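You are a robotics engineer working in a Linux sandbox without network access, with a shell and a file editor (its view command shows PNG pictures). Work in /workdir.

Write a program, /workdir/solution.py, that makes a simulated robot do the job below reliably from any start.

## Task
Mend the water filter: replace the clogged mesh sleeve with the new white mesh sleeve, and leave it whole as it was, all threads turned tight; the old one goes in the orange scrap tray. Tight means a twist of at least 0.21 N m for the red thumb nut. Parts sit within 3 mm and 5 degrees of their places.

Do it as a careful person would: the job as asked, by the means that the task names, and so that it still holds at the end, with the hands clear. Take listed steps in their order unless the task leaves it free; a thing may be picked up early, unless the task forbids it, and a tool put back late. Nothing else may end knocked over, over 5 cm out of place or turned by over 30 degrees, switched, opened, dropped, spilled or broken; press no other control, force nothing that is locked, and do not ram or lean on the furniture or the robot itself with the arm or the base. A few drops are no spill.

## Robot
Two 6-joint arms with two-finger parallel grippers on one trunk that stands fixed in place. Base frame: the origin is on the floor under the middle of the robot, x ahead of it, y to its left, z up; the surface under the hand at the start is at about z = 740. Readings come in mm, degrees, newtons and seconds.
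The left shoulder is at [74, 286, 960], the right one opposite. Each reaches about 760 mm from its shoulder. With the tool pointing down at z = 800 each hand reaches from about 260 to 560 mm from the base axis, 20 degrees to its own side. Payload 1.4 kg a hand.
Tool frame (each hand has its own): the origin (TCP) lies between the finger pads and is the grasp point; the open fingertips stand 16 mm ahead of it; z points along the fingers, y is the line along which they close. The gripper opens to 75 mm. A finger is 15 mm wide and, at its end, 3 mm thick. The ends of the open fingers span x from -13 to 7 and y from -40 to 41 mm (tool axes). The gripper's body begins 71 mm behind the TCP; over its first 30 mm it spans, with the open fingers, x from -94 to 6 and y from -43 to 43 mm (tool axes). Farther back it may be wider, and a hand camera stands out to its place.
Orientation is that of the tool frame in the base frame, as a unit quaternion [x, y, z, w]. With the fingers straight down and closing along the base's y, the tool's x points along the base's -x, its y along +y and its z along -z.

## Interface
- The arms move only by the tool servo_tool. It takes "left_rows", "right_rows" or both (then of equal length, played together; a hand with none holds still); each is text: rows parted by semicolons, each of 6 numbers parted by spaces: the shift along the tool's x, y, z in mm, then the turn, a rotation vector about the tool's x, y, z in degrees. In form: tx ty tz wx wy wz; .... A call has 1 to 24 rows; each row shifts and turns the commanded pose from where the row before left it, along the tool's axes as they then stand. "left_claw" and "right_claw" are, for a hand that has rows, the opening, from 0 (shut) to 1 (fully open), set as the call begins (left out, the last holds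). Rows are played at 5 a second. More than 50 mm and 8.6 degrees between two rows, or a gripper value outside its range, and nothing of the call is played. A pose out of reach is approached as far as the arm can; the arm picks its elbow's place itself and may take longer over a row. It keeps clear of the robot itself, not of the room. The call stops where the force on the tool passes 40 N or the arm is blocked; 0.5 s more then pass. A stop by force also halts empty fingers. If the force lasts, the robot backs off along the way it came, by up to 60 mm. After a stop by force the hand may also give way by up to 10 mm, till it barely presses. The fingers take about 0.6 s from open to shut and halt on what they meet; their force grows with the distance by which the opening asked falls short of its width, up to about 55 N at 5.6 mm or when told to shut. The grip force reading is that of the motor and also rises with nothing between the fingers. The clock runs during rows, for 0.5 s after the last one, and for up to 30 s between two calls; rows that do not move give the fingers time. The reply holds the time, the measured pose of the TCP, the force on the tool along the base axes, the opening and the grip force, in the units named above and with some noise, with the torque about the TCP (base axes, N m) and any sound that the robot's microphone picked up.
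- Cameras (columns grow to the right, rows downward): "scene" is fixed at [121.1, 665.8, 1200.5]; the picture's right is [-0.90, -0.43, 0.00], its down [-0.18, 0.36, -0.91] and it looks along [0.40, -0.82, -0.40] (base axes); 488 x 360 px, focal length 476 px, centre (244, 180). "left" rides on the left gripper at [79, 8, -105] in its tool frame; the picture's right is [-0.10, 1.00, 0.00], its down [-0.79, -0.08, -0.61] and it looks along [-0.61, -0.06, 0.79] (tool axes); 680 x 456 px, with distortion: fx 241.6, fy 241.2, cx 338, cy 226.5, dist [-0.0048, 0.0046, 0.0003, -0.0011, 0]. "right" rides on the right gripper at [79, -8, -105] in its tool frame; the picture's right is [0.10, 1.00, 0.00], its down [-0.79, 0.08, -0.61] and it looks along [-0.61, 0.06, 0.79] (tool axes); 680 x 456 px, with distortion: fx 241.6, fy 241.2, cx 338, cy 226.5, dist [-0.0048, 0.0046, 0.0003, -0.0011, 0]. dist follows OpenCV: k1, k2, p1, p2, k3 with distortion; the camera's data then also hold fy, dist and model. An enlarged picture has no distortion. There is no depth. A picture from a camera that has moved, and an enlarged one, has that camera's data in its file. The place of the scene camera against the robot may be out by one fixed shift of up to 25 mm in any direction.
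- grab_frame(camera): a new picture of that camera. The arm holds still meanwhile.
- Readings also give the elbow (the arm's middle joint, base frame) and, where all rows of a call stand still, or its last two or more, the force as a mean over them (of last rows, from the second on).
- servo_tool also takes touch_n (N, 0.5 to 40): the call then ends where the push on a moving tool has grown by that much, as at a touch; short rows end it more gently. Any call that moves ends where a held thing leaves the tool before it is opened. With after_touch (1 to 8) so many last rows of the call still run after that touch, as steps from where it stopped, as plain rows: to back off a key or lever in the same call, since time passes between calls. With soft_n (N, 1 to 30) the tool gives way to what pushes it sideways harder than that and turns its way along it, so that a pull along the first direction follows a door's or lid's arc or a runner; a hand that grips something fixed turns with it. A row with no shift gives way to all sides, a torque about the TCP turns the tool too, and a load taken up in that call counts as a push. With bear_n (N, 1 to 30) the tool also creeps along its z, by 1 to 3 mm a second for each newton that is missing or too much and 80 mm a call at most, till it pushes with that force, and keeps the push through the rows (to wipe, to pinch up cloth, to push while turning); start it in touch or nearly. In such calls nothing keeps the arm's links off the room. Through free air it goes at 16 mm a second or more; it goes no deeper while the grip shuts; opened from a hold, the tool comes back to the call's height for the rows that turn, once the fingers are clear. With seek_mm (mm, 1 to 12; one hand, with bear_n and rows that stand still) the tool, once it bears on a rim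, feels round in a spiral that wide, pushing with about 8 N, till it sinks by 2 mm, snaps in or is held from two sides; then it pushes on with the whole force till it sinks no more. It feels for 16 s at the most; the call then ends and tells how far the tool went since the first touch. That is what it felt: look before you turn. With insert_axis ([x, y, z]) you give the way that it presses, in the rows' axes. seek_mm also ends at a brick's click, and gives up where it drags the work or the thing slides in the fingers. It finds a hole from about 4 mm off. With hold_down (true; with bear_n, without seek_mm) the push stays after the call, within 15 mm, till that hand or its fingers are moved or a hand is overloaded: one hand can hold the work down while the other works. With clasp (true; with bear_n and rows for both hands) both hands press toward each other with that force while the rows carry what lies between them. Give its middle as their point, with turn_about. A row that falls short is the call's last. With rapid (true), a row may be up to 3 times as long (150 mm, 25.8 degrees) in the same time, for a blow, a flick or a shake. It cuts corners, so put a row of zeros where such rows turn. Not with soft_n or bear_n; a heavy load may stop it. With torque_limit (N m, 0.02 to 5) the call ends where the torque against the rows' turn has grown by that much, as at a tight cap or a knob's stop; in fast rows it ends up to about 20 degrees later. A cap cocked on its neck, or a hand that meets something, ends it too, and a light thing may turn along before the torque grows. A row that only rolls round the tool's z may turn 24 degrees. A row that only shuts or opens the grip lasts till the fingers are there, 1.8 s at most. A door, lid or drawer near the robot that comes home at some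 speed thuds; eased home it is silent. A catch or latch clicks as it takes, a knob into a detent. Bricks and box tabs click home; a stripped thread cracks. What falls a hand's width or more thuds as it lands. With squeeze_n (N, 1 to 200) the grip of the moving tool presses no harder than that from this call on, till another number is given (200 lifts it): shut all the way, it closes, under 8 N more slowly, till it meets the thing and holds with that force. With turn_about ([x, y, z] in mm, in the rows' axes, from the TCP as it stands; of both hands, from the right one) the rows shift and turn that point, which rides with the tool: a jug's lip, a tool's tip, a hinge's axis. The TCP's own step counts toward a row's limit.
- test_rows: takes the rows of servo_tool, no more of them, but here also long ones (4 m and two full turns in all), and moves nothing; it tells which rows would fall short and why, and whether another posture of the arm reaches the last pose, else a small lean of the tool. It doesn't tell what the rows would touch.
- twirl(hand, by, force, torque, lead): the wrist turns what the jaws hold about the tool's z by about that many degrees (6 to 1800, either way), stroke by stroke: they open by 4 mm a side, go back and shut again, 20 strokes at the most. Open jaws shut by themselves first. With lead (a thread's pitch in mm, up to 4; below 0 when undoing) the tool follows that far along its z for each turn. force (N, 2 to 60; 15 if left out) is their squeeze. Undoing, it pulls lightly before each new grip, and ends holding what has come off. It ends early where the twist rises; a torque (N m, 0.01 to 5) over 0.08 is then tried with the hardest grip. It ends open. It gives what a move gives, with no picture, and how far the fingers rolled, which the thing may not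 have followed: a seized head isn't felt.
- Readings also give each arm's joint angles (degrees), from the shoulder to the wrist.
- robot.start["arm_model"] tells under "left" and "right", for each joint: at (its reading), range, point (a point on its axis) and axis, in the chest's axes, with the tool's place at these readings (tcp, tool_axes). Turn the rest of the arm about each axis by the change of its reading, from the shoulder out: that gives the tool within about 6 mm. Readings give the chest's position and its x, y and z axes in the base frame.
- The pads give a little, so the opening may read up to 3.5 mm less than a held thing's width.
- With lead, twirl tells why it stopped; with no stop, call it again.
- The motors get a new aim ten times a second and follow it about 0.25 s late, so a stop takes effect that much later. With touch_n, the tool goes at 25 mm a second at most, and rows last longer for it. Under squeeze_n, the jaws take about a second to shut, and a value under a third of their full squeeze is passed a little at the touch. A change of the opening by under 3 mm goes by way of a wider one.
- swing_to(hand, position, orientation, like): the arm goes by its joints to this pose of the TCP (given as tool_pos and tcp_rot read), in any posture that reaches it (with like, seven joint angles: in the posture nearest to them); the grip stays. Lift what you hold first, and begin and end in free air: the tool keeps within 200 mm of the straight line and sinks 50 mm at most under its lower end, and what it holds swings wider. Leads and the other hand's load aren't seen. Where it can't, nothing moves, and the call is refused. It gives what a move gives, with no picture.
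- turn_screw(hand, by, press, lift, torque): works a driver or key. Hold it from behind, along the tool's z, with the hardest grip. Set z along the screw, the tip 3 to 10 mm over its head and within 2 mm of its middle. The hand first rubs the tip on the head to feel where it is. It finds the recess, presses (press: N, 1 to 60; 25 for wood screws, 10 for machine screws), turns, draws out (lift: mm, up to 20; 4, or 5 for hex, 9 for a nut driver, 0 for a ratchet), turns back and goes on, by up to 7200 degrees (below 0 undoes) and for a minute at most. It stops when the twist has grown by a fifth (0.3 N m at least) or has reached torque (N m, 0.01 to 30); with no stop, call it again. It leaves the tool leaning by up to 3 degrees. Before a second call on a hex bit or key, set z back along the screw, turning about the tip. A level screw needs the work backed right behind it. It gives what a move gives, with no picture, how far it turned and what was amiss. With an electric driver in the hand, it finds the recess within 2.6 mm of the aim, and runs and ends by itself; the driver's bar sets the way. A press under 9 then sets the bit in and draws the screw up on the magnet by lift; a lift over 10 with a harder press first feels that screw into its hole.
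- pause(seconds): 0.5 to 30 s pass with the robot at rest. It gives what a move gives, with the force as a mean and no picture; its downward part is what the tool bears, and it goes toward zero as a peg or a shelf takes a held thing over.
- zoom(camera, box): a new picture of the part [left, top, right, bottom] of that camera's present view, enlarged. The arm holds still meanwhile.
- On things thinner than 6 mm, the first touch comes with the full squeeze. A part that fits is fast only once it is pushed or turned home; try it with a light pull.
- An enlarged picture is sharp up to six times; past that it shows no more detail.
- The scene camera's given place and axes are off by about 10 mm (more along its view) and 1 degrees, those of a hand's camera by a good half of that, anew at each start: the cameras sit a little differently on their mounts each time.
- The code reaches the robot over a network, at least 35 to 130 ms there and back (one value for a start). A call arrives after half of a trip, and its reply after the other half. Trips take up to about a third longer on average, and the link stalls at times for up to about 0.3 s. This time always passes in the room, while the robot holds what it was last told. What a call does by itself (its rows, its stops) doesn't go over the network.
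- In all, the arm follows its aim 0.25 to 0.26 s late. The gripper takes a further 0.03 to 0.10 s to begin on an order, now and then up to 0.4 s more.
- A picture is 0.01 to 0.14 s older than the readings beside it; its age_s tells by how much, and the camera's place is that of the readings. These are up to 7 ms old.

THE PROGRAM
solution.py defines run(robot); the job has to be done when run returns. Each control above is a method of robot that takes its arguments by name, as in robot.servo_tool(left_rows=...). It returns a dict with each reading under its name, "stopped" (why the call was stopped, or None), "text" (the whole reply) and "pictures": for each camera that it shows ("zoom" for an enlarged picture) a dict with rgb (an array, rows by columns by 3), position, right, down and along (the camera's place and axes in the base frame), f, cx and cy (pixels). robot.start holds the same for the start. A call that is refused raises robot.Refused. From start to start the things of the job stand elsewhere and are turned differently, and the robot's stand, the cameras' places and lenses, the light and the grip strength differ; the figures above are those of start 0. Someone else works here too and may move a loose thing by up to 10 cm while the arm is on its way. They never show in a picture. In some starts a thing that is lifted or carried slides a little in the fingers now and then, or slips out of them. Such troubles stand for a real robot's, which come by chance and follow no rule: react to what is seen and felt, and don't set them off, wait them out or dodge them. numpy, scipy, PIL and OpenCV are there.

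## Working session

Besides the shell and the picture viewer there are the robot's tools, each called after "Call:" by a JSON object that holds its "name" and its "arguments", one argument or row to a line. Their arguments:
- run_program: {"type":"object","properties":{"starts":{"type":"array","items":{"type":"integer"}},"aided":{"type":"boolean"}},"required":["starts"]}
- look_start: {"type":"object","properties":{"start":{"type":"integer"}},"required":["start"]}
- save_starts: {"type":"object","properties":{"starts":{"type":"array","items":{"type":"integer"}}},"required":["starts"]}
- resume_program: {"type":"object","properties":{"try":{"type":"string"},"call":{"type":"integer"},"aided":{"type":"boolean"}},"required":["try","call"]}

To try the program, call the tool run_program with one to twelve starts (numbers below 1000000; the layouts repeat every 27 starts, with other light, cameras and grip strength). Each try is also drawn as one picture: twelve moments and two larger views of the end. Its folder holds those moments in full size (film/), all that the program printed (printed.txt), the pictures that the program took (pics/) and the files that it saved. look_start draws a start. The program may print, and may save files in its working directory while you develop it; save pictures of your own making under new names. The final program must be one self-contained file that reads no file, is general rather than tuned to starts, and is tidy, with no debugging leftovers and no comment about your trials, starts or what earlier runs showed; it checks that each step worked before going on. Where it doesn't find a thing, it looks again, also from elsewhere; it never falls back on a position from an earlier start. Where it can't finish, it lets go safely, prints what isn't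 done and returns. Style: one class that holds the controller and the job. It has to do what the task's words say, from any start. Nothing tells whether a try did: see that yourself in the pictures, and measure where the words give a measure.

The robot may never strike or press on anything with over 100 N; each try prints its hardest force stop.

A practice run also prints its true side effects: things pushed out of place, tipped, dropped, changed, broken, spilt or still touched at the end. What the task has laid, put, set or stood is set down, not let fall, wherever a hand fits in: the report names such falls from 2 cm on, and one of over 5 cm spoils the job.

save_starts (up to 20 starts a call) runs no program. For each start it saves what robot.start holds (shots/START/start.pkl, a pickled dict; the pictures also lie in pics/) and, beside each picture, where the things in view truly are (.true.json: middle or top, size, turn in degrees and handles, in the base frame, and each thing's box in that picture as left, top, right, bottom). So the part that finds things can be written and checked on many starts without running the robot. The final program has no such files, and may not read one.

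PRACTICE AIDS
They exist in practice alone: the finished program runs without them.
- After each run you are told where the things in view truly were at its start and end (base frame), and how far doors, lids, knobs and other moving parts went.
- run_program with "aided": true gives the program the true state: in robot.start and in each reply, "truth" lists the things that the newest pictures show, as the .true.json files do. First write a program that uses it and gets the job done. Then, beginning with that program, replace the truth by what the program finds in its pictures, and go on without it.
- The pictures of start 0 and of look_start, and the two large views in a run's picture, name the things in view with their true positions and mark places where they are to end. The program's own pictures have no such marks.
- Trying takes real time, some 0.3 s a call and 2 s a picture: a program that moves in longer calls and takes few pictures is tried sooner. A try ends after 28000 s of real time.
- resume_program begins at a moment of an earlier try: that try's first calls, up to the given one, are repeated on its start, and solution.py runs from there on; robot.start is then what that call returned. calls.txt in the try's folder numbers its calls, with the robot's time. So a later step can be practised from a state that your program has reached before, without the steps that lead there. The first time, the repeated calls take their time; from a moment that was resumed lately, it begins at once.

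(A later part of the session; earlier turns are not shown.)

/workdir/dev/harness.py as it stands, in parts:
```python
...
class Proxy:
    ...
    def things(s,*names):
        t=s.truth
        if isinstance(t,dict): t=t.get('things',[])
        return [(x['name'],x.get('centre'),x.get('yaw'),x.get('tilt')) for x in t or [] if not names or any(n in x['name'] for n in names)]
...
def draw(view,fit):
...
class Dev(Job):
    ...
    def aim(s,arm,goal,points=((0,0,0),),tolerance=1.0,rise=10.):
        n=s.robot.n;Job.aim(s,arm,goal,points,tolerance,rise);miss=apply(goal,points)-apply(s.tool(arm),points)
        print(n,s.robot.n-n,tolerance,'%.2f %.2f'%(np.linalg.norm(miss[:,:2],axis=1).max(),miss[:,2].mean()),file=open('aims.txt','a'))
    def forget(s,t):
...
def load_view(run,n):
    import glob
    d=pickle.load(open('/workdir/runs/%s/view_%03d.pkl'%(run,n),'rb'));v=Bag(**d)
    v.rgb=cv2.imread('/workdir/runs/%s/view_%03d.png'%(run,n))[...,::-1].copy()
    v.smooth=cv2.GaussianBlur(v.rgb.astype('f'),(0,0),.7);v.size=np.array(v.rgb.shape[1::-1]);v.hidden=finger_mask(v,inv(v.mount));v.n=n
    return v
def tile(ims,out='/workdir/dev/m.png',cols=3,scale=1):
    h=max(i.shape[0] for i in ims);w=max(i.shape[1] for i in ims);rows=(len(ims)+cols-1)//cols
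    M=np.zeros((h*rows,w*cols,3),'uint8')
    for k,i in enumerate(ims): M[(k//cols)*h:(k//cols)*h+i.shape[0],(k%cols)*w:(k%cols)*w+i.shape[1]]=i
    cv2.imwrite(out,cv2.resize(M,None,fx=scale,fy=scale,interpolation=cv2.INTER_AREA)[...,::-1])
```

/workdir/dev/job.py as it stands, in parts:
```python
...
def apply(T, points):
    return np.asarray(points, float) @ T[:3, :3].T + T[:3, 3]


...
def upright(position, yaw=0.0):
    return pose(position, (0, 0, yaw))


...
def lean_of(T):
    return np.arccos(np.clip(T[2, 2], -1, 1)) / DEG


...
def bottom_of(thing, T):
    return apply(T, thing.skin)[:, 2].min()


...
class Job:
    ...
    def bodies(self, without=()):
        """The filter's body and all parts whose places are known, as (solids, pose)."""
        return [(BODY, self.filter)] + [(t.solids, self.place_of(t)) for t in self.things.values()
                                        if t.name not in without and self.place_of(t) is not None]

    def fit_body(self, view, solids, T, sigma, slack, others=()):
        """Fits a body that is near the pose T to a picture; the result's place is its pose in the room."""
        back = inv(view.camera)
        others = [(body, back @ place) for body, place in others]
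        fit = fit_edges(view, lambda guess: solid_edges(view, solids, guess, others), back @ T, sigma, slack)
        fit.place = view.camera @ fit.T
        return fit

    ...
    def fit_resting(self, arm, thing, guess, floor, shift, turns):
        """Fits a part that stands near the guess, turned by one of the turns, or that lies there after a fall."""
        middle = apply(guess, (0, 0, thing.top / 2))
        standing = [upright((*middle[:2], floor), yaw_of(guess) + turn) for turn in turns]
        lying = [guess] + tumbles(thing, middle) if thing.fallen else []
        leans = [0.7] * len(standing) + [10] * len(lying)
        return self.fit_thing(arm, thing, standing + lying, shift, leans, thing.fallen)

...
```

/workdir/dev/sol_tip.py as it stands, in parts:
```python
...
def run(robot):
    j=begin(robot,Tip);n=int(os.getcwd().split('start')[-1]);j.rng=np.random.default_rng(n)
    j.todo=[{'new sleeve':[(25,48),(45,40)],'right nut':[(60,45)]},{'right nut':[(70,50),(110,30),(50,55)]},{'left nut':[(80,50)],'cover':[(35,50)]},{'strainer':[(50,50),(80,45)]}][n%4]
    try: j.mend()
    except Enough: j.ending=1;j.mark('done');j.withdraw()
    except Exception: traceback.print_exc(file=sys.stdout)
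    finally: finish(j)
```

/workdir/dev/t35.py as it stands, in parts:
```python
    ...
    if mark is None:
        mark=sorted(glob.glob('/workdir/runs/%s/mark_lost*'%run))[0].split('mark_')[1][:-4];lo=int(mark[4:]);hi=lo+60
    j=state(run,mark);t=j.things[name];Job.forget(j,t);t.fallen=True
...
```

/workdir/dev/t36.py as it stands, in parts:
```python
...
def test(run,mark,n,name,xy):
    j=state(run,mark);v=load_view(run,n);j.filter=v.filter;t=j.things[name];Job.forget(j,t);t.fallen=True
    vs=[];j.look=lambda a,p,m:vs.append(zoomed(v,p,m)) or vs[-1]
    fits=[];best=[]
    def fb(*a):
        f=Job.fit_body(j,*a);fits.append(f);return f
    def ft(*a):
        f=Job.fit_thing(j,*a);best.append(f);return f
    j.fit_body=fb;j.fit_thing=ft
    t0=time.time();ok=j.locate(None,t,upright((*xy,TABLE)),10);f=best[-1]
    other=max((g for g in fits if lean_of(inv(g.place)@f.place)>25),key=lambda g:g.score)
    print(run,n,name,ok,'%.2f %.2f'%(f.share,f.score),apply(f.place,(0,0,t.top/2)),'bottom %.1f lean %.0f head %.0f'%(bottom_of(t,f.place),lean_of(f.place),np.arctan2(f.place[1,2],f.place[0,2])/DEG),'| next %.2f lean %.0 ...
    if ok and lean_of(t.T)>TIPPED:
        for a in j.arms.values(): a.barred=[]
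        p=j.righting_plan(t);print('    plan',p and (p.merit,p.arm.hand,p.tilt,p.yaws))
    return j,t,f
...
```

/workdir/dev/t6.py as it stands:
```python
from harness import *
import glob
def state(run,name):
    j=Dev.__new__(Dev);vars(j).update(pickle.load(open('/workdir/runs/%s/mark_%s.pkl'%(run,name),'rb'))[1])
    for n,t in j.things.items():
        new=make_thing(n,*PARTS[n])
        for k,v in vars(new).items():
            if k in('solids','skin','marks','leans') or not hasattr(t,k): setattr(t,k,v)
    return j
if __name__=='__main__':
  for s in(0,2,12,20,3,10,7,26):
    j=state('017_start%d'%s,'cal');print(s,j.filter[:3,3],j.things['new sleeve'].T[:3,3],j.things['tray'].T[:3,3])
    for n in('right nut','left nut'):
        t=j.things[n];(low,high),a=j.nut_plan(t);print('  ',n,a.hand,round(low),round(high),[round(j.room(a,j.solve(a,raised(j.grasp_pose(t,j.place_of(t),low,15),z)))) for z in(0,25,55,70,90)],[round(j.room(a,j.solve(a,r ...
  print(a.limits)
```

Call:
{"name": "run_program", "arguments": {
  "starts": [6000,6001,6002,6003,6004,6005,6006,6007,6008,6009,6010,6011],
  "aided": true
}}

```text
start 6000: the program ran to its end; ended at 380 s after 209 calls; force stops 0; side effects: none; picture: runs/039_start6000/film.png
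truly, at the start (base frame, mm): 
truly, at the end (base frame, mm): 
#54 DROP new sleeve [256.  13. 803.] lean 37 head -108 bottom 21
The new sleeve is not where it should be; looking for it.
#67   seen new sleeve [252.  -9. 769.] lean 90 head -109 bottom 6 []
#67 pick new sleeve left tilt -37 yaw 71
#73   seen new sleeve [252. -11. 764.] lean 91 head 71 bottom 0 []
#79   seen new sleeve [252. -11. 764.] lean 91 head 71 bottom 1 []
#90 DROP new sleeve [238. 192. 835.] lean 57 head -87 bottom 56
The new sleeve is not where it should be; looking for it.
#102   seen new sleeve [248. 140. 760.] lean 90 head 98 bottom -3 []
#102 pick new sleeve right tilt 37 yaw 98
#108   seen new sleeve [250. 146. 768.] lean 90 head -81 bottom 5 []
#111   seen new sleeve [250. 146. 768.] lean 91 head -82 bottom 5 []
#121 set down new sleeve [240. -60. 776.] lean 0 head 180 bottom 1 tilt -54
#144 set down new sleeve [255.  90. 776.] lean 0 head 0 bottom 1 tilt -10
#150 UPRIGHT new sleeve
#196 DROP right nut [254. -99. 811.] lean 45 head 77 bottom 58
The right nut is not where it should be; looking for it.
#208   seen right nut [ 252. -106.  748.] lean 0 head 0 bottom -1 []
#208 UPRIGHT right nut

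start 6001: the program ran to its end; ended at 431 s after 214 calls; force stops 0; side effects: none; picture: runs/039_start6001/film.png
truly, at the start (base frame, mm): 
truly, at the end (base frame, mm): 
#84 DROP right nut [ 269. -144.  822.] lean 50 head 83 bottom 70
The right nut is not where it should be; looking for it.
#96   seen right nut [ 267. -161.  748.] lean 0 head 0 bottom -1 []
#96 pick right nut left tilt 15 yaw -81
#102   seen right nut [ 267. -161.  748.] lean 0 head 0 bottom -1 [([390.0, -20.0, 813.0], 0), ([258.0, -136.0, 749.0], 0)]
#105   seen right nut [ 267. -162.  748.] lean 0 head 0 bottom -0 [([390.0, -20.0, 813.0], 0), ([258.0, -136.0, 749.0], 0)]
#115 DROP right nut [257. -39. 857.] lean 30 head -90 bottom 106
  #116 heard: thud
The right nut is not where it should be; looking for it.
#127   seen right nut [322.  -8. 746.] lean 0 head 0 bottom -3 []
#127 pick right nut left tilt 25 yaw -50
#132   seen right nut [324.  -8. 747.] lean 0 head 0 bottom -1 []
#136   seen right nut [323.  -8. 748.] lean 0 head 0 bottom -1 []
#146 DROP right nut [256. -34. 798.] lean 55 head -91 bottom 45
The right nut is not where it should be; looking for it.
#158   seen right nut [259.  12. 749.] lean 177 head 21 bottom -0 []
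#158 pick right nut right tilt 28 yaw 461
#164   seen right nut [260.  15. 750.] lean 179 head 180 bottom 2 []
#167   seen right nut [260.  15. 750.] lean 179 head 163 bottom 2 []
#176 set down right nut [ 300. -136.  757.] lean 116 head -61 bottom 0 tilt -38
#184   seen right nut [ 280. -116.  748.] lean 0 head 0 bottom -1 []
#184 pick right nut left tilt 15 yaw -77
#192   seen right nut [ 282. -116.  748.] lean 0 head 0 bottom -1 [([390.0, -20.0, 813.0], 0), ([276.0, -91.0, 749.0], 0)]
#195   seen right nut [ 282. -115.  748.] lean 0 head 0 bottom -1 [([390.0, -20.0, 813.0], 0), ([276.0, -91.0, 749.0], 0)]
#204 set down right nut [270. -45. 749.] lean 0 head 0 bottom 0 tilt 14
#210 UPRIGHT right nut

start 6002: the program ran to its end; ended at 384 s after 186 calls; force stops 0; side effects: none; picture: runs/039_start6002/film.png
truly, at the start (base frame, mm): 
truly, at the end (base frame, mm): 
#84 set down right nut [ 315. -105.  749.] lean 0 head -0 bottom 0 tilt 15
#141 DROP left nut [253.  99. 832.] lean 40 head -77 bottom 80
The left nut is not where it should be; looking for it.
#153   seen left nut [255. 106. 746.] lean 0 head 0 bottom -3 []
#153 UPRIGHT left nut
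#171 DROP cover [289. -19. 803.] lean 49 head 132 bottom 18
The cover is not where it should be; looking for it.
#185   seen cover [317. -33. 767.] lean 0 head 0 bottom 1 []
#185 UPRIGHT cover

start 6003: the program ran to its end; ended at 533 s after 306 calls; force stops 0; side effects: none; picture: runs/039_start6003/film.png
truly, at the start (base frame, mm): white mesh sleeve middle [456.0, -85.0, 776.0], turned -73.0 degrees; filter cover middle [440.0, 110.0, 822.0], turned -90.0 degrees; red thumb nut middle [440.0, 180.0, 813.0], turned -90.0 degrees; red thumb nut middle [440.0, 40.0, 813.0], turned -90.0 degrees; scrap tray top [471.0, 320.0, 744.0], turned -74.0 degrees; folded teal t-shirt middle [361.0, -462.0, 771.0], turned -89.0 degrees; folded teal t-shirt middle [363.0, -458.0, 750.0], turned -91.0 degrees; filter body middle [440.0, 110.0, 781.0], turned -90.0 degrees; orange scrap tray middle [471.0, 320.0, 755.0], turned -74.0 degrees; red tea towel middle [630.0, -369.0, 758.0]; hold-down bar middle [430.0, 495.0, 748.0], turned 2.0 degrees
truly, at the end (base frame, mm): 
#85 set down right nut [315. 135. 749.] lean 0 head -0 bottom 0 tilt 14
#138 set down left nut [330. 225. 749.] lean 0 head -0 bottom 0 tilt 14
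#154 SLID cover [ 0.82 -0.05  6.3 ] 0.5
#160 set down cover [300. -15. 766.] lean 0 head 180 bottom 1 tilt 12
#184 DROP strainer [255. 218. 817.] lean 50 head -87 bottom 51
The strainer is not where it should be; looking for it.
#196   seen strainer [257. 126. 759.] lean 179 head -140 bottom -3 []
#196 pick strainer left tilt -37 yaw 20
The strainer is not where it should be; looking for it.
#212   seen strainer [260. 127. 759.] lean 180 head 106 bottom -2 [([255.0, 144.0, 762.0], 180)]
#212 pick strainer left tilt -37 yaw 386
The strainer is not where it should be; looking for it.
#228   seen strainer [258. 128. 759.] lean 180 head 127 bottom -2 [([255.0, 144.0, 762.0], 180)]
#228 pick strainer left tilt -37 yaw 387
The strainer is not where it should be; looking for it.
#244   seen strainer [259. 128. 759.] lean 180 head 118 bottom -2 [([255.0, 144.0, 762.0], 180)]
#244 pick strainer left tilt -37 yaw 378
The strainer is not where it should be; looking for it.
#260   seen strainer [260. 127. 759.] lean 180 head 75 bottom -3 [([255.0, 144.0, 762.0], 180)]
#260 pick strainer left tilt -37 yaw 375
#265   seen strainer [257. 127. 763.] lean 179 head -177 bottom 1 []
The strainer is not where it should be; looking for it.
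#279   seen strainer [259. 127. 759.] lean 180 head 163 bottom -3 [([255.0, 144.0, 762.0], 180)]
#279 pick strainer left tilt -37 yaw 383
The strainer is not where it should be; looking for it.
#295   seen strainer [259. 127. 759.] lean 180 head 124 bottom -3 [([255.0, 144.0, 762.0], 180)]
#295 pick strainer left tilt -37 yaw 384
The strainer is not where it should be; looking for it.
Stopped: the strainer would not go where it belongs.
Not done: take off the strainer, scrap the old sleeve, put in the new sleeve, put in the strainer, put in the cover, tighten the left nut, tighten the right nut.

start 6004: the program ran to its end; ended at 540 s after 299 calls; force stops 0; side effects: none; picture: runs/039_start6004/film.png
truly, at the start (base frame, mm): 
truly, at the end (base frame, mm): 
#55 DROP new sleeve [272.  50. 804.] lean 38 head -172 bottom 22
The new sleeve is not where it should be; looking for it.
#68   seen new sleeve [234.  45. 764.] lean 90 head -172 bottom 1 []
#68 pick new sleeve left tilt -18 yaw 8
#73   seen new sleeve [235.  45. 764.] lean 90 head 8 bottom 1 []
#76   seen new sleeve [235.  45. 765.] lean 90 head 8 bottom 2 []
#78 ERROR the left hand is held up on its way down
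#87   seen new sleeve [235.  46. 764.] lean 89 head -173 bottom 0 []
#87 pick new sleeve right tilt -18 yaw 7
#93   seen new sleeve [234.  47. 767.] lean 90 head 8 bottom 4 []
#96   seen new sleeve [235.  47. 767.] lean 90 head 8 bottom 4 []
#98 ERROR the right hand is held up on its way down
#100 pick new sleeve left tilt -18 yaw 8
#107   seen new sleeve [233.  46. 766.] lean 90 head -172 bottom 3 []
#110   seen new sleeve [234.  45. 764.] lean 90 head -172 bottom 1 []
#120 DROP new sleeve [240. 135. 834.] lean 104 head 89 bottom 63
The new sleeve is not where it should be; looking for it.
#132   seen new sleeve [236.  42. 762.] lean 88 head -91 bottom -2 []
#132 pick new sleeve left tilt 37 yaw 269
#137   seen new sleeve [237.  42. 763.] lean 90 head 88 bottom 0 []
#140   seen new sleeve [238.  43. 763.] lean 90 head 88 bottom 0 []
#149 SLID new sleeve [ 3.18  0.21 -3.35] 1.1
#150 set down new sleeve [225.  60. 776.] lean 0 head -0 bottom 1 tilt -55
#172 set down new sleeve [255.  45. 776.] lean 0 head -0 bottom 1 tilt -10
#178 UPRIGHT new sleeve
#231 DROP right nut [ 252. -145.  812.] lean 45 head 70 bottom 60
The right nut is not where it should be; looking for it.
#243   seen right nut [ 249. -145.  753.] lean 44 head 87 bottom 1 []
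#243 pick right nut left tilt 18 yaw 267
#249   seen right nut [ 250. -147.  751.] lean 34 head 89 bottom -1 [([390.0, -20.0, 813.0], 0), ([261.0, -156.0, 753.0], 43)]
#252   seen right nut [ 249. -148.  752.] lean 47 head 75 bottom -0 [([390.0, -20.0, 813.0], 0), ([261.0, -156.0, 753.0], 43)]
#262 set down right nut [225. 135. 749.] lean 0 head -0 bottom 0 tilt -29
#289 set down right nut [225. 135. 749.] lean 0 head -0 bottom 0 tilt -26
#295 UPRIGHT right nut

start 6005: the program ran to its end; ended at 346 s after 187 calls; force stops 0; side effects: none; picture: runs/039_start6005/film.png
truly, at the start (base frame, mm): 
truly, at the end (base frame, mm): 
#84 DROP right nut [ 324. -157.  822.] lean 40 head 44 bottom 70
The right nut is not where it should be; looking for it.
#96   seen right nut [ 286. -194.  741.] lean 0 head 0 bottom -8 []
#96 pick right nut right tilt 15 yaw 70
#101   seen right nut [ 286. -193.  742.] lean 0 head 0 bottom -7 []
#105   seen right nut [ 286. -194.  748.] lean 179 head -127 bottom -0 []
#116 DROP right nut [ 329. -162.  869.] lean 105 head 121 bottom 112
  #117 heard: thud
The right nut is not where it should be; looking for it.
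#128   seen right nut [ 342. -191.  747.] lean 0 head 0 bottom -2 []
#128 pick right nut right tilt 15 yaw 36
#133   seen right nut [ 342. -190.  748.] lean 0 head 0 bottom -1 []
#137   seen right nut [ 342. -189.  748.] lean 0 head 0 bottom -1 []
#147 DROP right nut [ 324. -169.  798.] lean 44 head 41 bottom 46
The right nut is not where it should be; looking for it.
#159   seen right nut [ 318. -170.  748.] lean 0 head 0 bottom -1 []
#159 pick right nut right tilt 15 yaw 57
#164   seen right nut [ 320. -171.  748.] lean 0 head 0 bottom -0 []
#168   seen right nut [ 320. -171.  748.] lean 0 head 0 bottom -1 []
#177 set down right nut [270.  75. 749.] lean 0 head 0 bottom 0 tilt 15
#183 UPRIGHT right nut

start 6006: the program ran to its end; ended at 421 s after 232 calls; force stops 0; side effects: none; picture: runs/039_start6006/film.png
truly, at the start (base frame, mm): 
truly, at the end (base frame, mm): 
#107 set down right nut [330. -90. 749.] lean 0 head 0 bottom 0 tilt 21
#163 DROP left nut [382. 223. 828.] lean 39 head 167 bottom 75
The left nut is not where it should be; looking for it.
#175   seen left nut [402. 214. 746.] lean 0 head 0 bottom -3 []
#175 UPRIGHT left nut
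#190 DROP cover [325.  74. 800.] lean 39 head -14 bottom 17
The cover is not where it should be; looking for it.
#200 pick cover left tilt 15 yaw -14
The cover is not where it should be; looking for it.
#231   seen cover [293.  82. 767.] lean 0 head 0 bottom 2 [('filter cover', [302.0, 77.0, 767.0], -105.0, 0)]
#231 UPRIGHT cover

start 6007: the program ran to its end; ended at 479 s after 254 calls; force stops 0; side effects: none; picture: runs/039_start6007/film.png
truly, at the start (base frame, mm): 
truly, at the end (base frame, mm): 
#89 set down right nut [315. -90. 749.] lean 0 head 0 bottom 0 tilt 15
#143 set down left nut [270. -15. 749.] lean 0 head 0 bottom 0 tilt 15
#164 set down cover [ 330. -315.  766.] lean 0 head 0 bottom 1 tilt 15
#188 DROP strainer [ 254. -157.  818.] lean 50 head 85 bottom 52
The strainer is not where it should be; looking for it.
#200   seen strainer [261. -54. 761.] lean 179 head 119 bottom -1 []
#200 pick strainer right tilt 28 yaw 439
#205   seen strainer [263. -52. 762.] lean 180 head 106 bottom 0 []
#209   seen strainer [264. -52. 762.] lean 180 head 126 bottom 0 []
#220 DROP strainer [ 441. -300.  853.] lean 150 head 120 bottom 83
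The strainer is not where it should be; looking for it.
#232   seen strainer [ 354. -260.  762.] lean 81 head -70 bottom 2 []
#232 ERROR the strainer is out of the hands' reach
#239   seen strainer [ 356. -259.  760.] lean 80 head -70 bottom -0 []
#239 ERROR the strainer is out of the hands' reach
#239 ERROR the strainer is out of the hands' reach
#246   seen strainer [ 355. -259.  760.] lean 80 head -70 bottom -0 []
#246 ERROR the strainer is out of the hands' reach
#246 ERROR the strainer is out of the hands' reach
#253   seen strainer [ 355. -259.  760.] lean 80 head -70 bottom -0 []
#253 ERROR the strainer is out of the hands' reach
Stopped: the strainer is out of the hands' reach.
Not done: take off the strainer, scrap the old sleeve, put in the new sleeve, put in the strainer, put in the cover, tighten the left nut, tighten the right nut.

start 6008: the program ran to its end; ended at 369 s after 200 calls; force stops 0; side effects: none; picture: runs/039_start6008/film.png
truly, at the start (base frame, mm): 
truly, at the end (base frame, mm): 
#54 DROP new sleeve [238. -46. 805.] lean 38 head 86 bottom 23
The new sleeve is not where it should be; looking for it.
#66   seen new sleeve [226. -16. 764.] lean 90 head 92 bottom 1 []
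#66 pick new sleeve right tilt 37 yaw 92
#71   seen new sleeve [228. -15. 763.] lean 89 head -88 bottom -1 []
#74   seen new sleeve [229. -15. 763.] lean 89 head -88 bottom -1 []
#85 DROP new sleeve [252. -42. 829.] lean 32 head 130 bottom 47
The new sleeve is not where it should be; looking for it.
#97   seen new sleeve [274. -71. 775.] lean 0 head 0 bottom -0 []
#97 pick new sleeve left tilt 15 yaw -60
The new sleeve is not where it should be; looking for it.
#114   seen new sleeve [233. -18. 777.] lean 0 head 0 bottom 1 [([241.0, -22.0, 776.0], 180)]
#114 pick new sleeve left tilt -10 yaw 13
#118   seen new sleeve [233. -19. 778.] lean 0 head 0 bottom 3 [([241.0, -22.0, 776.0], 180)]
#121   seen new sleeve [232. -18. 777.] lean 0 head 0 bottom 1 [([241.0, -22.0, 776.0], 180)]
#130 set down new sleeve [240. -30. 776.] lean 0 head 0 bottom 1 tilt -10
#136 UPRIGHT new sleeve
#186 DROP right nut [253.  68. 809.] lean 35 head -103 bottom 57
The right nut is not where it should be; looking for it.
#199   seen right nut [313.  87. 740.] lean 0 head 0 bottom -8 []
#199 UPRIGHT right nut

start 6009: the program ran to its end; ended at 722 s after 432 calls; force stops 0; side effects: filter nut on the floor; picture: runs/039_start6009/film.png
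truly, at the start (base frame, mm): 
truly, at the end (base frame, mm): 
#90 DROP right nut [ 367. -256.  822.] lean 40 head 8 bottom 69
The right nut is not where it should be; looking for it.
#102   seen right nut [ 359. -353.  754.] lean 89 head -164 bottom -1 []
#102 pick right nut right tilt 28 yaw 16
#107   seen right nut [ 361. -352.  753.] lean 91 head -162 bottom -2 []
#111   seen right nut [ 361. -351.  752.] lean 90 head -163 bottom -2 []
#121 DROP right nut [ 299. -141.  862.] lean 50 head -88 bottom 109
  #123 heard: thud
The right nut is not where it should be; looking for it.
#431 too long

start 6010: the program ran to its end; ended at 679 s after 326 calls; force stops 0; side effects: none; picture: runs/039_start6010/film.png
truly, at the start (base frame, mm): 
truly, at the end (base frame, mm): 
#88 set down right nut [255.  15. 749.] lean 0 head 0 bottom 0 tilt 15
#144 DROP left nut [253. 113. 831.] lean 50 head -75 bottom 79
The left nut is not where it should be; looking for it.
#156   seen left nut [227. 203. 748.] lean 177 head 63 bottom -2 []
#156 pick left nut right tilt -37 yaw 323
#163   seen left nut [228. 208. 747.] lean 0 head 0 bottom -1 []
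#163 ERROR the left nut lies otherwise than it seemed
#165 pick left nut left tilt -25 yaw -74
#173   seen left nut [227. 206. 744.] lean 0 head 0 bottom -5 []
#179   seen left nut [227. 205. 750.] lean 178 head 160 bottom 1 []
#188 set down left nut [270. 191. 757.] lean 118 head -91 bottom 0 tilt 36
#195   seen left nut [268. 179. 749.] lean 179 head 116 bottom 0 []
#197 pick left nut left tilt -37 yaw 256
#203   seen left nut [267. 180. 742.] lean 0 head -0 bottom -7 []
#203 ERROR the left nut lies otherwise than it seemed
#205 pick left nut right tilt 15 yaw 82
#212   seen left nut [269. 183. 755.] lean 180 head 156 bottom 7 []
#212 ERROR the left nut lies otherwise than it seemed
#224   seen left nut [266. 180. 741.] lean 0 head 0 bottom -7 []
#224 pick left nut right tilt 15 yaw 82
#230   seen left nut [269. 183. 755.] lean 180 head 159 bottom 7 []
#230 ERROR the left nut lies otherwise than it seemed
#232 pick left nut right tilt 37 yaw 439
#238   seen left nut [269. 183. 754.] lean 179 head 123 bottom 6 []
#244   seen left nut [268. 183. 755.] lean 179 head 108 bottom 6 []
#253 set down left nut [ 270. -195.  756.] lean 108 head -105 bottom 0 tilt -37
#255 ERROR the right hand is held up on its way down
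#259 set down left nut [ 270. -195.  756.] lean 108 head -90 bottom 0 tilt -37
#266   seen left nut [ 260. -172.  749.] lean 0 head 0 bottom 0 []
#266 pick left nut right tilt 15 yaw 78
#272   seen left nut [ 261. -171.  746.] lean 0 head 0 bottom -2 []
#277   seen left nut [ 261. -171.  747.] lean 0 head 0 bottom -2 []
#286 set down left nut [255. 105. 749.] lean 0 head 0 bottom 0 tilt 15
#292 UPRIGHT left nut
#310 DROP cover [ 265. -121.  799.] lean 39 head 71 bottom 17
The cover is not where it should be; looking for it.
#325   seen cover [ 249. -155.  764.] lean 0 head 0 bottom -1 []
#325 UPRIGHT cover

start 6011: the program ran to its end; ended at 621 s after 331 calls; force stops 0; side effects: none; picture: runs/039_start6011/film.png
truly, at the start (base frame, mm): 
truly, at the end (base frame, mm): 
#80 set down right nut [315. 105. 749.] lean 0 head -0 bottom 0 tilt 15
#135 set down left nut [300. 195. 749.] lean 0 head -0 bottom 0 tilt 14
#159 set down cover [285.   0. 766.] lean 0 head -0 bottom 1 tilt 16
#183 DROP strainer [ 255. -152.  818.] lean 39 head 99 bottom 51
The strainer is not where it should be; looking for it.
#198   seen strainer [ 253. -146.  763.] lean 79 head 100 bottom 2 []
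#198 pick strainer left tilt 37 yaw 280
The strainer is not where it should be; looking for it.
#218   seen strainer [ 253. -145.  763.] lean 79 head 100 bottom 2 []
#218 pick strainer left tilt 37 yaw 280
The strainer is not where it should be; looking for it.
#238   seen strainer [ 252. -146.  763.] lean 79 head 100 bottom 2 []
#238 pick strainer left tilt 37 yaw 280
The strainer is not where it should be; looking for it.
#258   seen strainer [ 253. -146.  763.] lean 79 head 100 bottom 2 []
#258 pick strainer left tilt 37 yaw 280
The strainer is not where it should be; looking for it.
#278   seen strainer [ 252. -146.  763.] lean 79 head 100 bottom 2 []
#278 pick strainer left tilt 37 yaw 280
The strainer is not where it should be; looking for it.
#298   seen strainer [ 253. -146.  763.] lean 79 head 100 bottom 2 []
#298 pick strainer left tilt 37 yaw 280
The strainer is not where it should be; looking for it.
#318   seen strainer [ 252. -146.  763.] lean 79 head 100 bottom 3 []
#318 pick strainer left tilt 37 yaw 280
The strainer is not where it should be; looking for it.
Stopped: the strainer would not go where it belongs.
Not done: take off the strainer, scrap the old sleeve, put in the new sleeve, put in the strainer, put in the cover, tighten the left nut, tighten the right nut.
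```

```bash
cd /workdir/dev; export OMP_NUM_THREADS=1; cat > t40.py <<'E'
from t6 import *
import sys
ims=[]
def test(run,n,name,xy,note=''):
    marks=sorted((int(f.split('lost')[1][:-4]) for f in glob.glob('/workdir/runs/%s/mark_lost*'%run)))
    j=state(run,'lost%d'%max(m for m in marks if m<n));v=load_view(run,n);j.filter=v.filter;j.look=lambda *a,**k:v;t=j.things[name];t.arm=None;t.T=None
    fits=[]
    def fb(*a):
        f=Job.fit_body(j,*a);fits.append(f);return f
    j.fit_body=fb
    t0=time.time();t.fallen=True;f=j.fit_resting(None,t,upright((*xy,TABLE)),TABLE,12,[0]);f=j.fit_resting(None,t,f.place,TABLE,4,[0])
    other=max((g for g in fits if lean_of(inv(g.place)@f.place)>25),key=lambda g:g.score)
    print(run,n,name,note,'%.2f %.2f'%(f.share,f.score),apply(f.place,(0,0,t.top/2)),'bottom %.1f lean %.0f'%(bottom_of(t,f.place)-TABLE,lean_of(f.place)),'| next %.2f %.2f lean %.0f bottom %.1f'%(other.share,other.score,lean_of(other.place),bottom_of(t,other.place)-TABLE),'dist %.0f'%f.T[2,3],flush=True)
    im=draw(v,f) if 'd' in sys.argv[1:] else v.rgb.copy();cv2.putText(im,'%s %d'%(run[-4:],n),(5,25),0,.8,(255,255,0),2);ims.append(im)
    return j,t,f
if __name__=='__main__':
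    for n in(156,163,173,179): test('039_start6010',n,'left nut',(227,206))
    for n in(195,203,212,224): test('039_start6010',n,'left nut',(268,181))
    for n in(96,101,105): test('039_start6005',n,'right nut',(286,-194))
    test('039_start6008',199,'right nut',(313,87))
    for n in(128,133,137): test('039_start6005',n,'right nut',(342,-190))
    test('039_start6010',272,'left nut',(261,-171))
    tile(ims,cols=4,scale=.7)
E
python3 t40.py; grep -E '^(20[0-5]) ' ../runs/039_start6003/fits.txt | sort -k1,1n -k3,3r | awk '!s[$1]++';  grep -E '^(20[0-9]) ' ../runs/039_start6011/fits.txt | sort -k1,1n -k3,3r | awk '!s[$1]++'; grep -E '^(19[0-9]|20[0-9]|21[0-9]|22[0-9]) ' ../runs/039_start6006/fits.txt | sort -k1,1n -k3,3r | awk '!s[$1]++'
```

```text
039_start6010 156 left nut  0.81 1.67 [227.34 202.65 748.13] bottom -0.6 lean 180 | next 0.80 1.53 lean 0 bottom -6.3 dist 272
039_start6010 163 left nut  0.90 1.73 [227.93 208.4  747.47] bottom -1.2 lean 0 | next 0.75 1.61 lean 179 bottom 6.1 dist 192
039_start6010 173 left nut  0.88 1.71 [226.82 205.52 743.64] bottom -5.4 lean 2 | next 0.89 1.66 lean 177 bottom -0.2 dist 197
039_start6010 179 left nut  0.87 1.68 [226.82 205.08 743.13] bottom -5.9 lean 2 | next 0.80 1.65 lean 178 bottom 1.0 dist 172
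039_start6010 195 left nut  0.91 1.78 [267.77 179.36 748.91] bottom 0.2 lean 179 | next 0.62 1.16 lean 45 bottom -13.1 dist 170
039_start6010 203 left nut  0.91 1.78 [267.27 180.25 741.93] bottom -6.9 lean 1 | next 0.78 1.66 lean 179 bottom 1.4 dist 202
039_start6010 212 left nut  0.86 1.66 [268.98 183.12 755.48] bottom 6.8 lean 180 | next 0.79 1.53 lean 1 bottom 0.4 dist 153
039_start6010 224 left nut  0.93 1.62 [266.76 179.9  741.09] bottom -8.3 lean 5 | next 0.86 1.58 lean 178 bottom 0.1 dist 322
039_start6005 96 right nut  0.91 1.66 [ 284.1  -193.4   751.03] bottom 0.7 lean 173 | next 0.83 1.56 lean 0 bottom -6.3 dist 282
039_start6005 101 right nut  0.85 1.63 [ 286.24 -193.35  742.21] bottom -6.5 lean 0 | next 0.84 1.65 lean 179 bottom -0.1 dist 167
039_start6005 105 right nut  0.88 1.64 [ 286.31 -193.96  748.44] bottom -0.3 lean 179 | next 0.78 1.54 lean 0 bottom -6.8 dist 137
039_start6008 199 right nut  0.97 1.85 [313.11  86.89 746.73] bottom -2.1 lean 179 | next 0.95 1.83 lean 0 bottom -7.9 dist 318
039_start6005 128 right nut  0.89 1.67 [ 341.62 -190.6   747.33] bottom -1.5 lean 1 | next 0.95 1.56 lean 179 bottom 4.2 dist 326
039_start6005 133 right nut  0.86 1.65 [ 341.66 -189.66  747.74] bottom -1.0 lean 0 | next 0.86 1.50 lean 178 bottom 4.8 dist 168
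039_start6005 137 right nut  0.87 1.69 [ 341.86 -189.35  747.79] bottom -0.9 lean 0 | next 0.70 1.27 lean 178 bottom 5.6 dist 152
039_start6010 272 left nut  0.83 1.63 [ 260.84 -170.93  746.38] bottom -2.3 lean 0 | next 0.83 1.48 lean 179 bottom 3.7 dist 172
200 strainer 0.60 lean 0.0 d [ -0.9   0.5 -26.8] at [256.5 126.1 710.2] yaw 180.0
201 strainer 0.52 lean 179.2 d [0.1 0.  0.1] at [257.2 126.2 784.2] yaw 180.0
202 strainer 0.71 lean 0.0 d [ -0.6   0.5 -27.3] at [256.8 126.1 709.6] yaw 180.0
203 strainer 0.53 lean 179.2 d [ 0.1  0.  -0. ] at [257.4 126.3 784.3] yaw 180.0
203 strainer 0.66 lean 80.5 d [ 0.3 -2.8 -0.5] at [ 256.9 -169.9  758.5] yaw 106.1
204 strainer 0.67 lean 80.1 d [0.2 0.2 0.3] at [ 257.1 -169.7  758.8] yaw 105.8
205 strainer 0.75 lean 79.9 d [ 6.3 -2.7  1.5] at [ 257.2 -170.1  758.7] yaw 85.7
206 strainer 0.69 lean 79.6 d [0.1 0.4 0.5] at [ 257.3 -169.6  759.2] yaw 86.1
199 filter 0.80 lean 0.6 d [ 0.3  0.3 -0.9] at [483.5  69.6 738.8] yaw 1.1
200 cover 0.70 lean 3.0 d [-1.8  0.6 -2.7] at [486.9  69.9 795.2] yaw 1.1
203 filter 0.78 lean 0.2 d [ 0.  -0.7  1.3] at [484.2  68.9 740.1] yaw 1.4
205 filter 0.77 lean 0.1 d [-0.1 -0.3  0.1] at [483.8  68.7 740.2] yaw 1.2
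214 filter 0.85 lean 0.2 d [0.1 0.5 0.2] at [483.8  69.4 740.4] yaw 1.1
215 cover 0.20 lean 1.5 d [2.4 0.5 4.1] at [483.1  70.2 804.7] yaw 1.4
216 cover 0.17 lean 103.2 d [-9.4 -8.4  7.6] at [469.9 179.5 776.9] yaw -83.8
220 filter 0.84 lean 0.1 d [-0.3  0.  -0.7] at [483.4  69.6 739.7] yaw 1.1
221 cover 0.21 lean 1.0 d [0.1 0.8 0.8] at [480.4  70.7 808.7] yaw 1.0
222 cover 0.19 lean 102.3 d [-10.8 -12.4  14. ] at [467.5 175.5 783.3] yaw -89.5
226 filter 0.86 lean 0.5 d [-2.7  0.  -0.7] at [480.6  69.8 739. ] yaw 1.0
227 cover 0.18 lean 1.9 d [ 4.6 -5.7  4.3] at [489.7  64.  817.8] yaw 2.3
228 cover 0.21 lean 89.6 d [-1.5 26.3  9.7] at [381.2 -28.8 779. ] yaw 26.3
229 cover 0.15 lean 97.3 d [ 12.8 -10.2  10.7] at [329.4 143.5 780. ] yaw -10.6
```

View /workdir/dev/m.png

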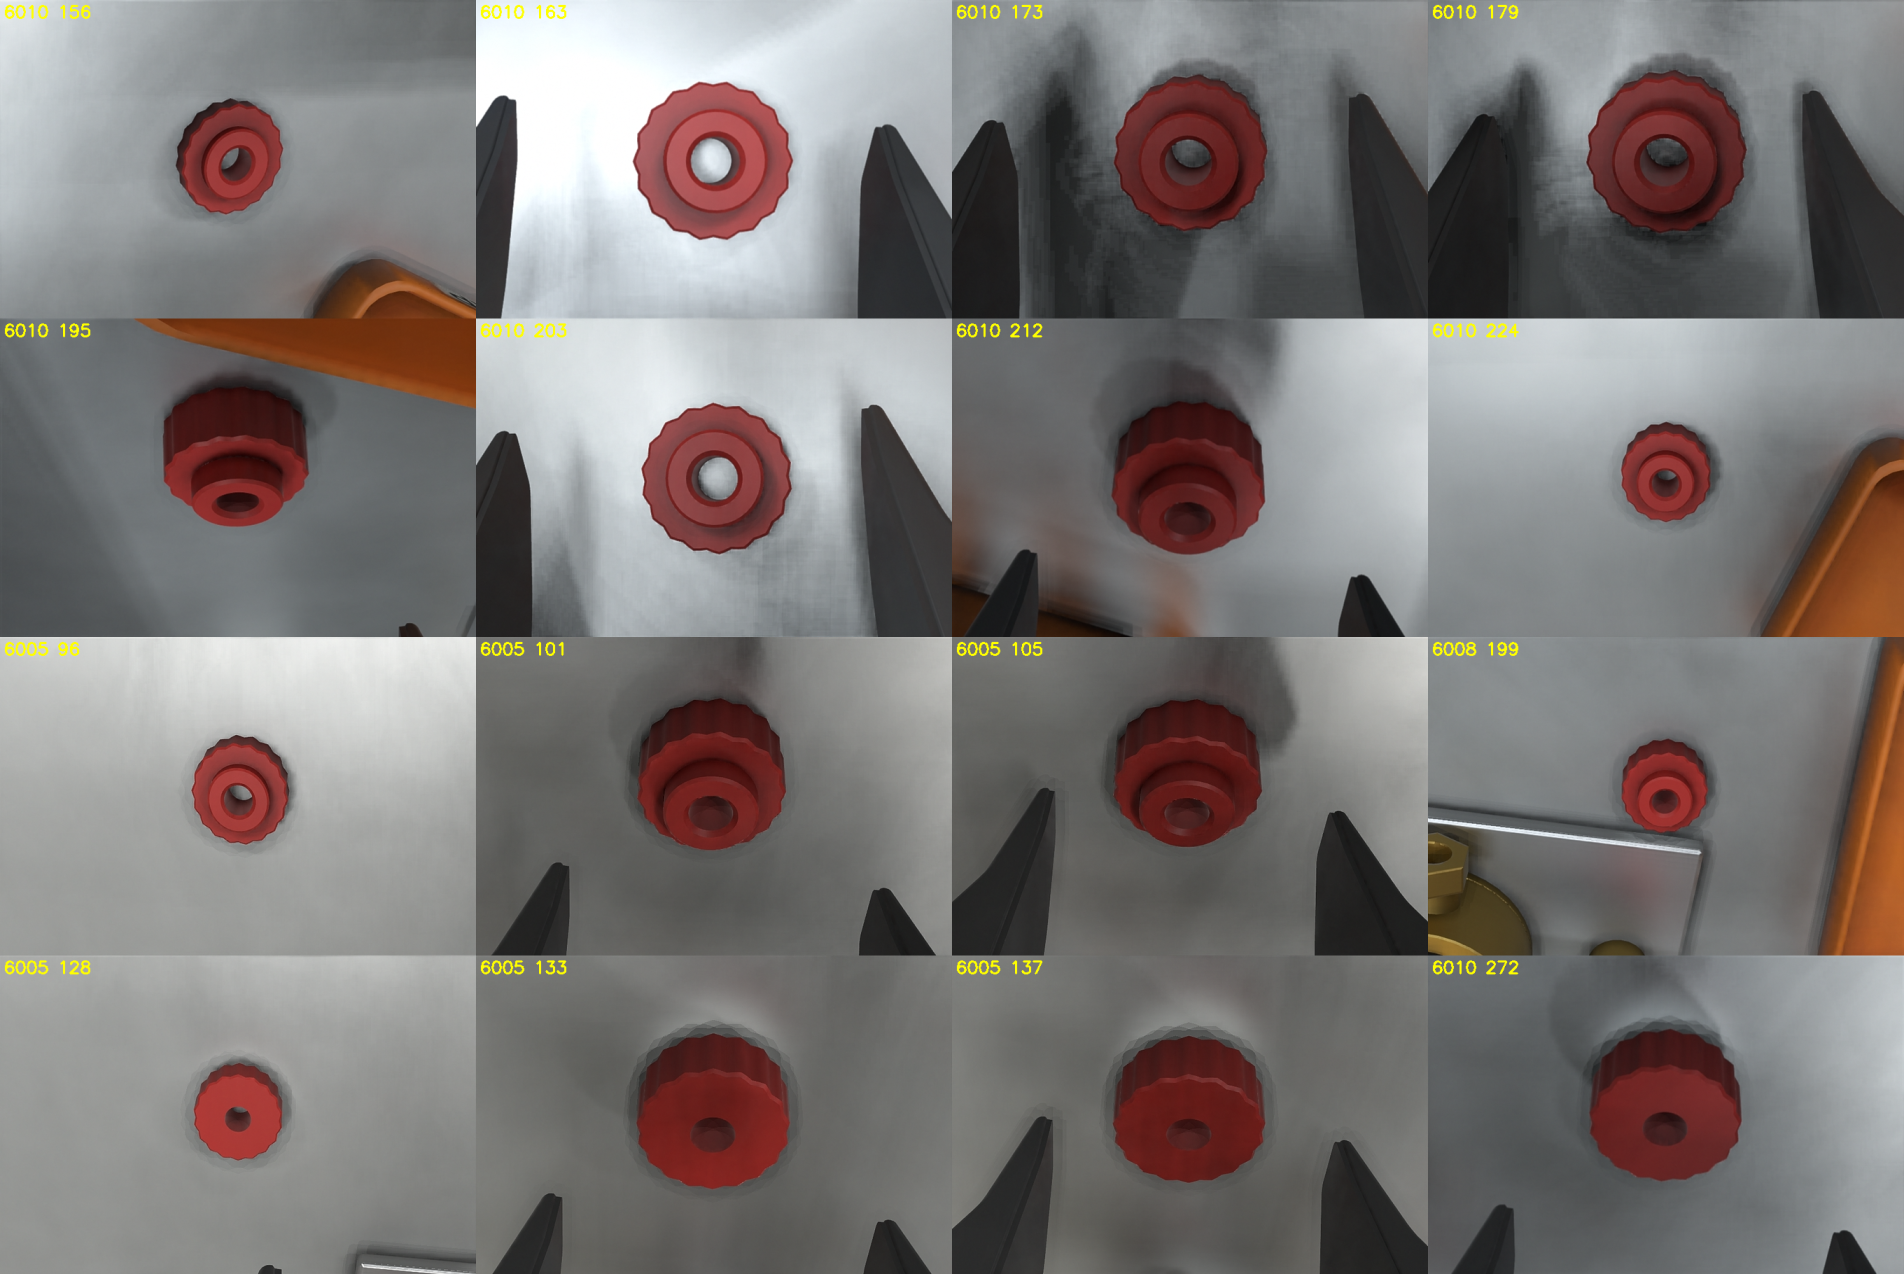

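```bash
cd /workdir/dev; export OMP_NUM_THREADS=1; cat > t41.py <<'E'
from t40 import *
import t40
sys.argv.append('d')
for n in(196,200,201,217,265): test('039_start6003',n,'strainer',(257,126))
for n in(205,209): test('039_start6007',n,'strainer',(263,-52))
for n in(232,): test('039_start6007',n,'strainer',(354,-260))
for n in(198,203,204): test('039_start6011',n,'strainer',(253,-146))
v=load_view('039_start6006',200);j=state('039_start6006','s2');t=j.things['cover']
f=Job.fit_body(j,v,t.solids,upright((486.9,69.9,795.2),1.1),[4,4,4,3,3,4],8,j.bodies(['cover']));print(f.share,f.score);ims.append(draw(v,f))
tile(ims,cols=4,scale=.7)
E
python3 t41.py
```

```text
039_start6003 196 strainer  0.63 1.37 [257.41 125.58 758.72] bottom -3.1 lean 179 | next 0.30 0.56 lean 81 bottom -3.8 dist 285
039_start6003 200 strainer  0.53 1.23 [256.73 126.09 762.14] bottom 0.2 lean 179 | next 0.63 1.08 lean 1 bottom -30.0 dist 177
039_start6003 201 strainer  0.52 1.24 [256.91 126.15 762.22] bottom 0.3 lean 179 | next 0.30 0.53 lean 64 bottom 12.7 dist 176
039_start6003 217 strainer  0.53 1.25 [256.91 126.25 761.87] bottom -0.0 lean 179 | next 0.24 0.50 lean 3 bottom -27.7 dist 178
039_start6003 265 strainer  0.56 1.30 [256.79 126.78 762.56] bottom 0.6 lean 179 | next 0.68 1.21 lean 4 bottom -30.1 dist 178
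039_start6007 205 strainer  0.75 1.49 [263.23 -52.11 762.  ] bottom 0.3 lean 180 | next 0.44 0.74 lean 87 bottom 6.6 dist 172
039_start6007 209 strainer  0.83 1.61 [263.51 -52.15 762.13] bottom 0.4 lean 180 | next 0.40 0.70 lean 84 bottom -1.2 dist 160
039_start6007 232 strainer  0.81 1.59 [ 354.04 -259.8   762.22] bottom 1.6 lean 81 | next 0.26 0.47 lean 0 bottom -0.1 dist 267
039_start6011 198 strainer  0.94 1.64 [ 253.02 -145.76  762.74] bottom 2.0 lean 79 | next 0.32 0.63 lean 83 bottom -0.5 dist 297
039_start6011 203 strainer  0.70 1.28 [ 253.32 -148.71  762.05] bottom 1.5 lean 80 | next 0.26 0.53 lean 87 bottom -2.2 dist 198
039_start6011 204 strainer  0.66 1.24 [ 253.45 -148.75  762.32] bottom 1.8 lean 80 | next 0.24 0.49 lean 84 bottom -1.8 dist 198
0.6470588235294118 1.2821939586645468
```

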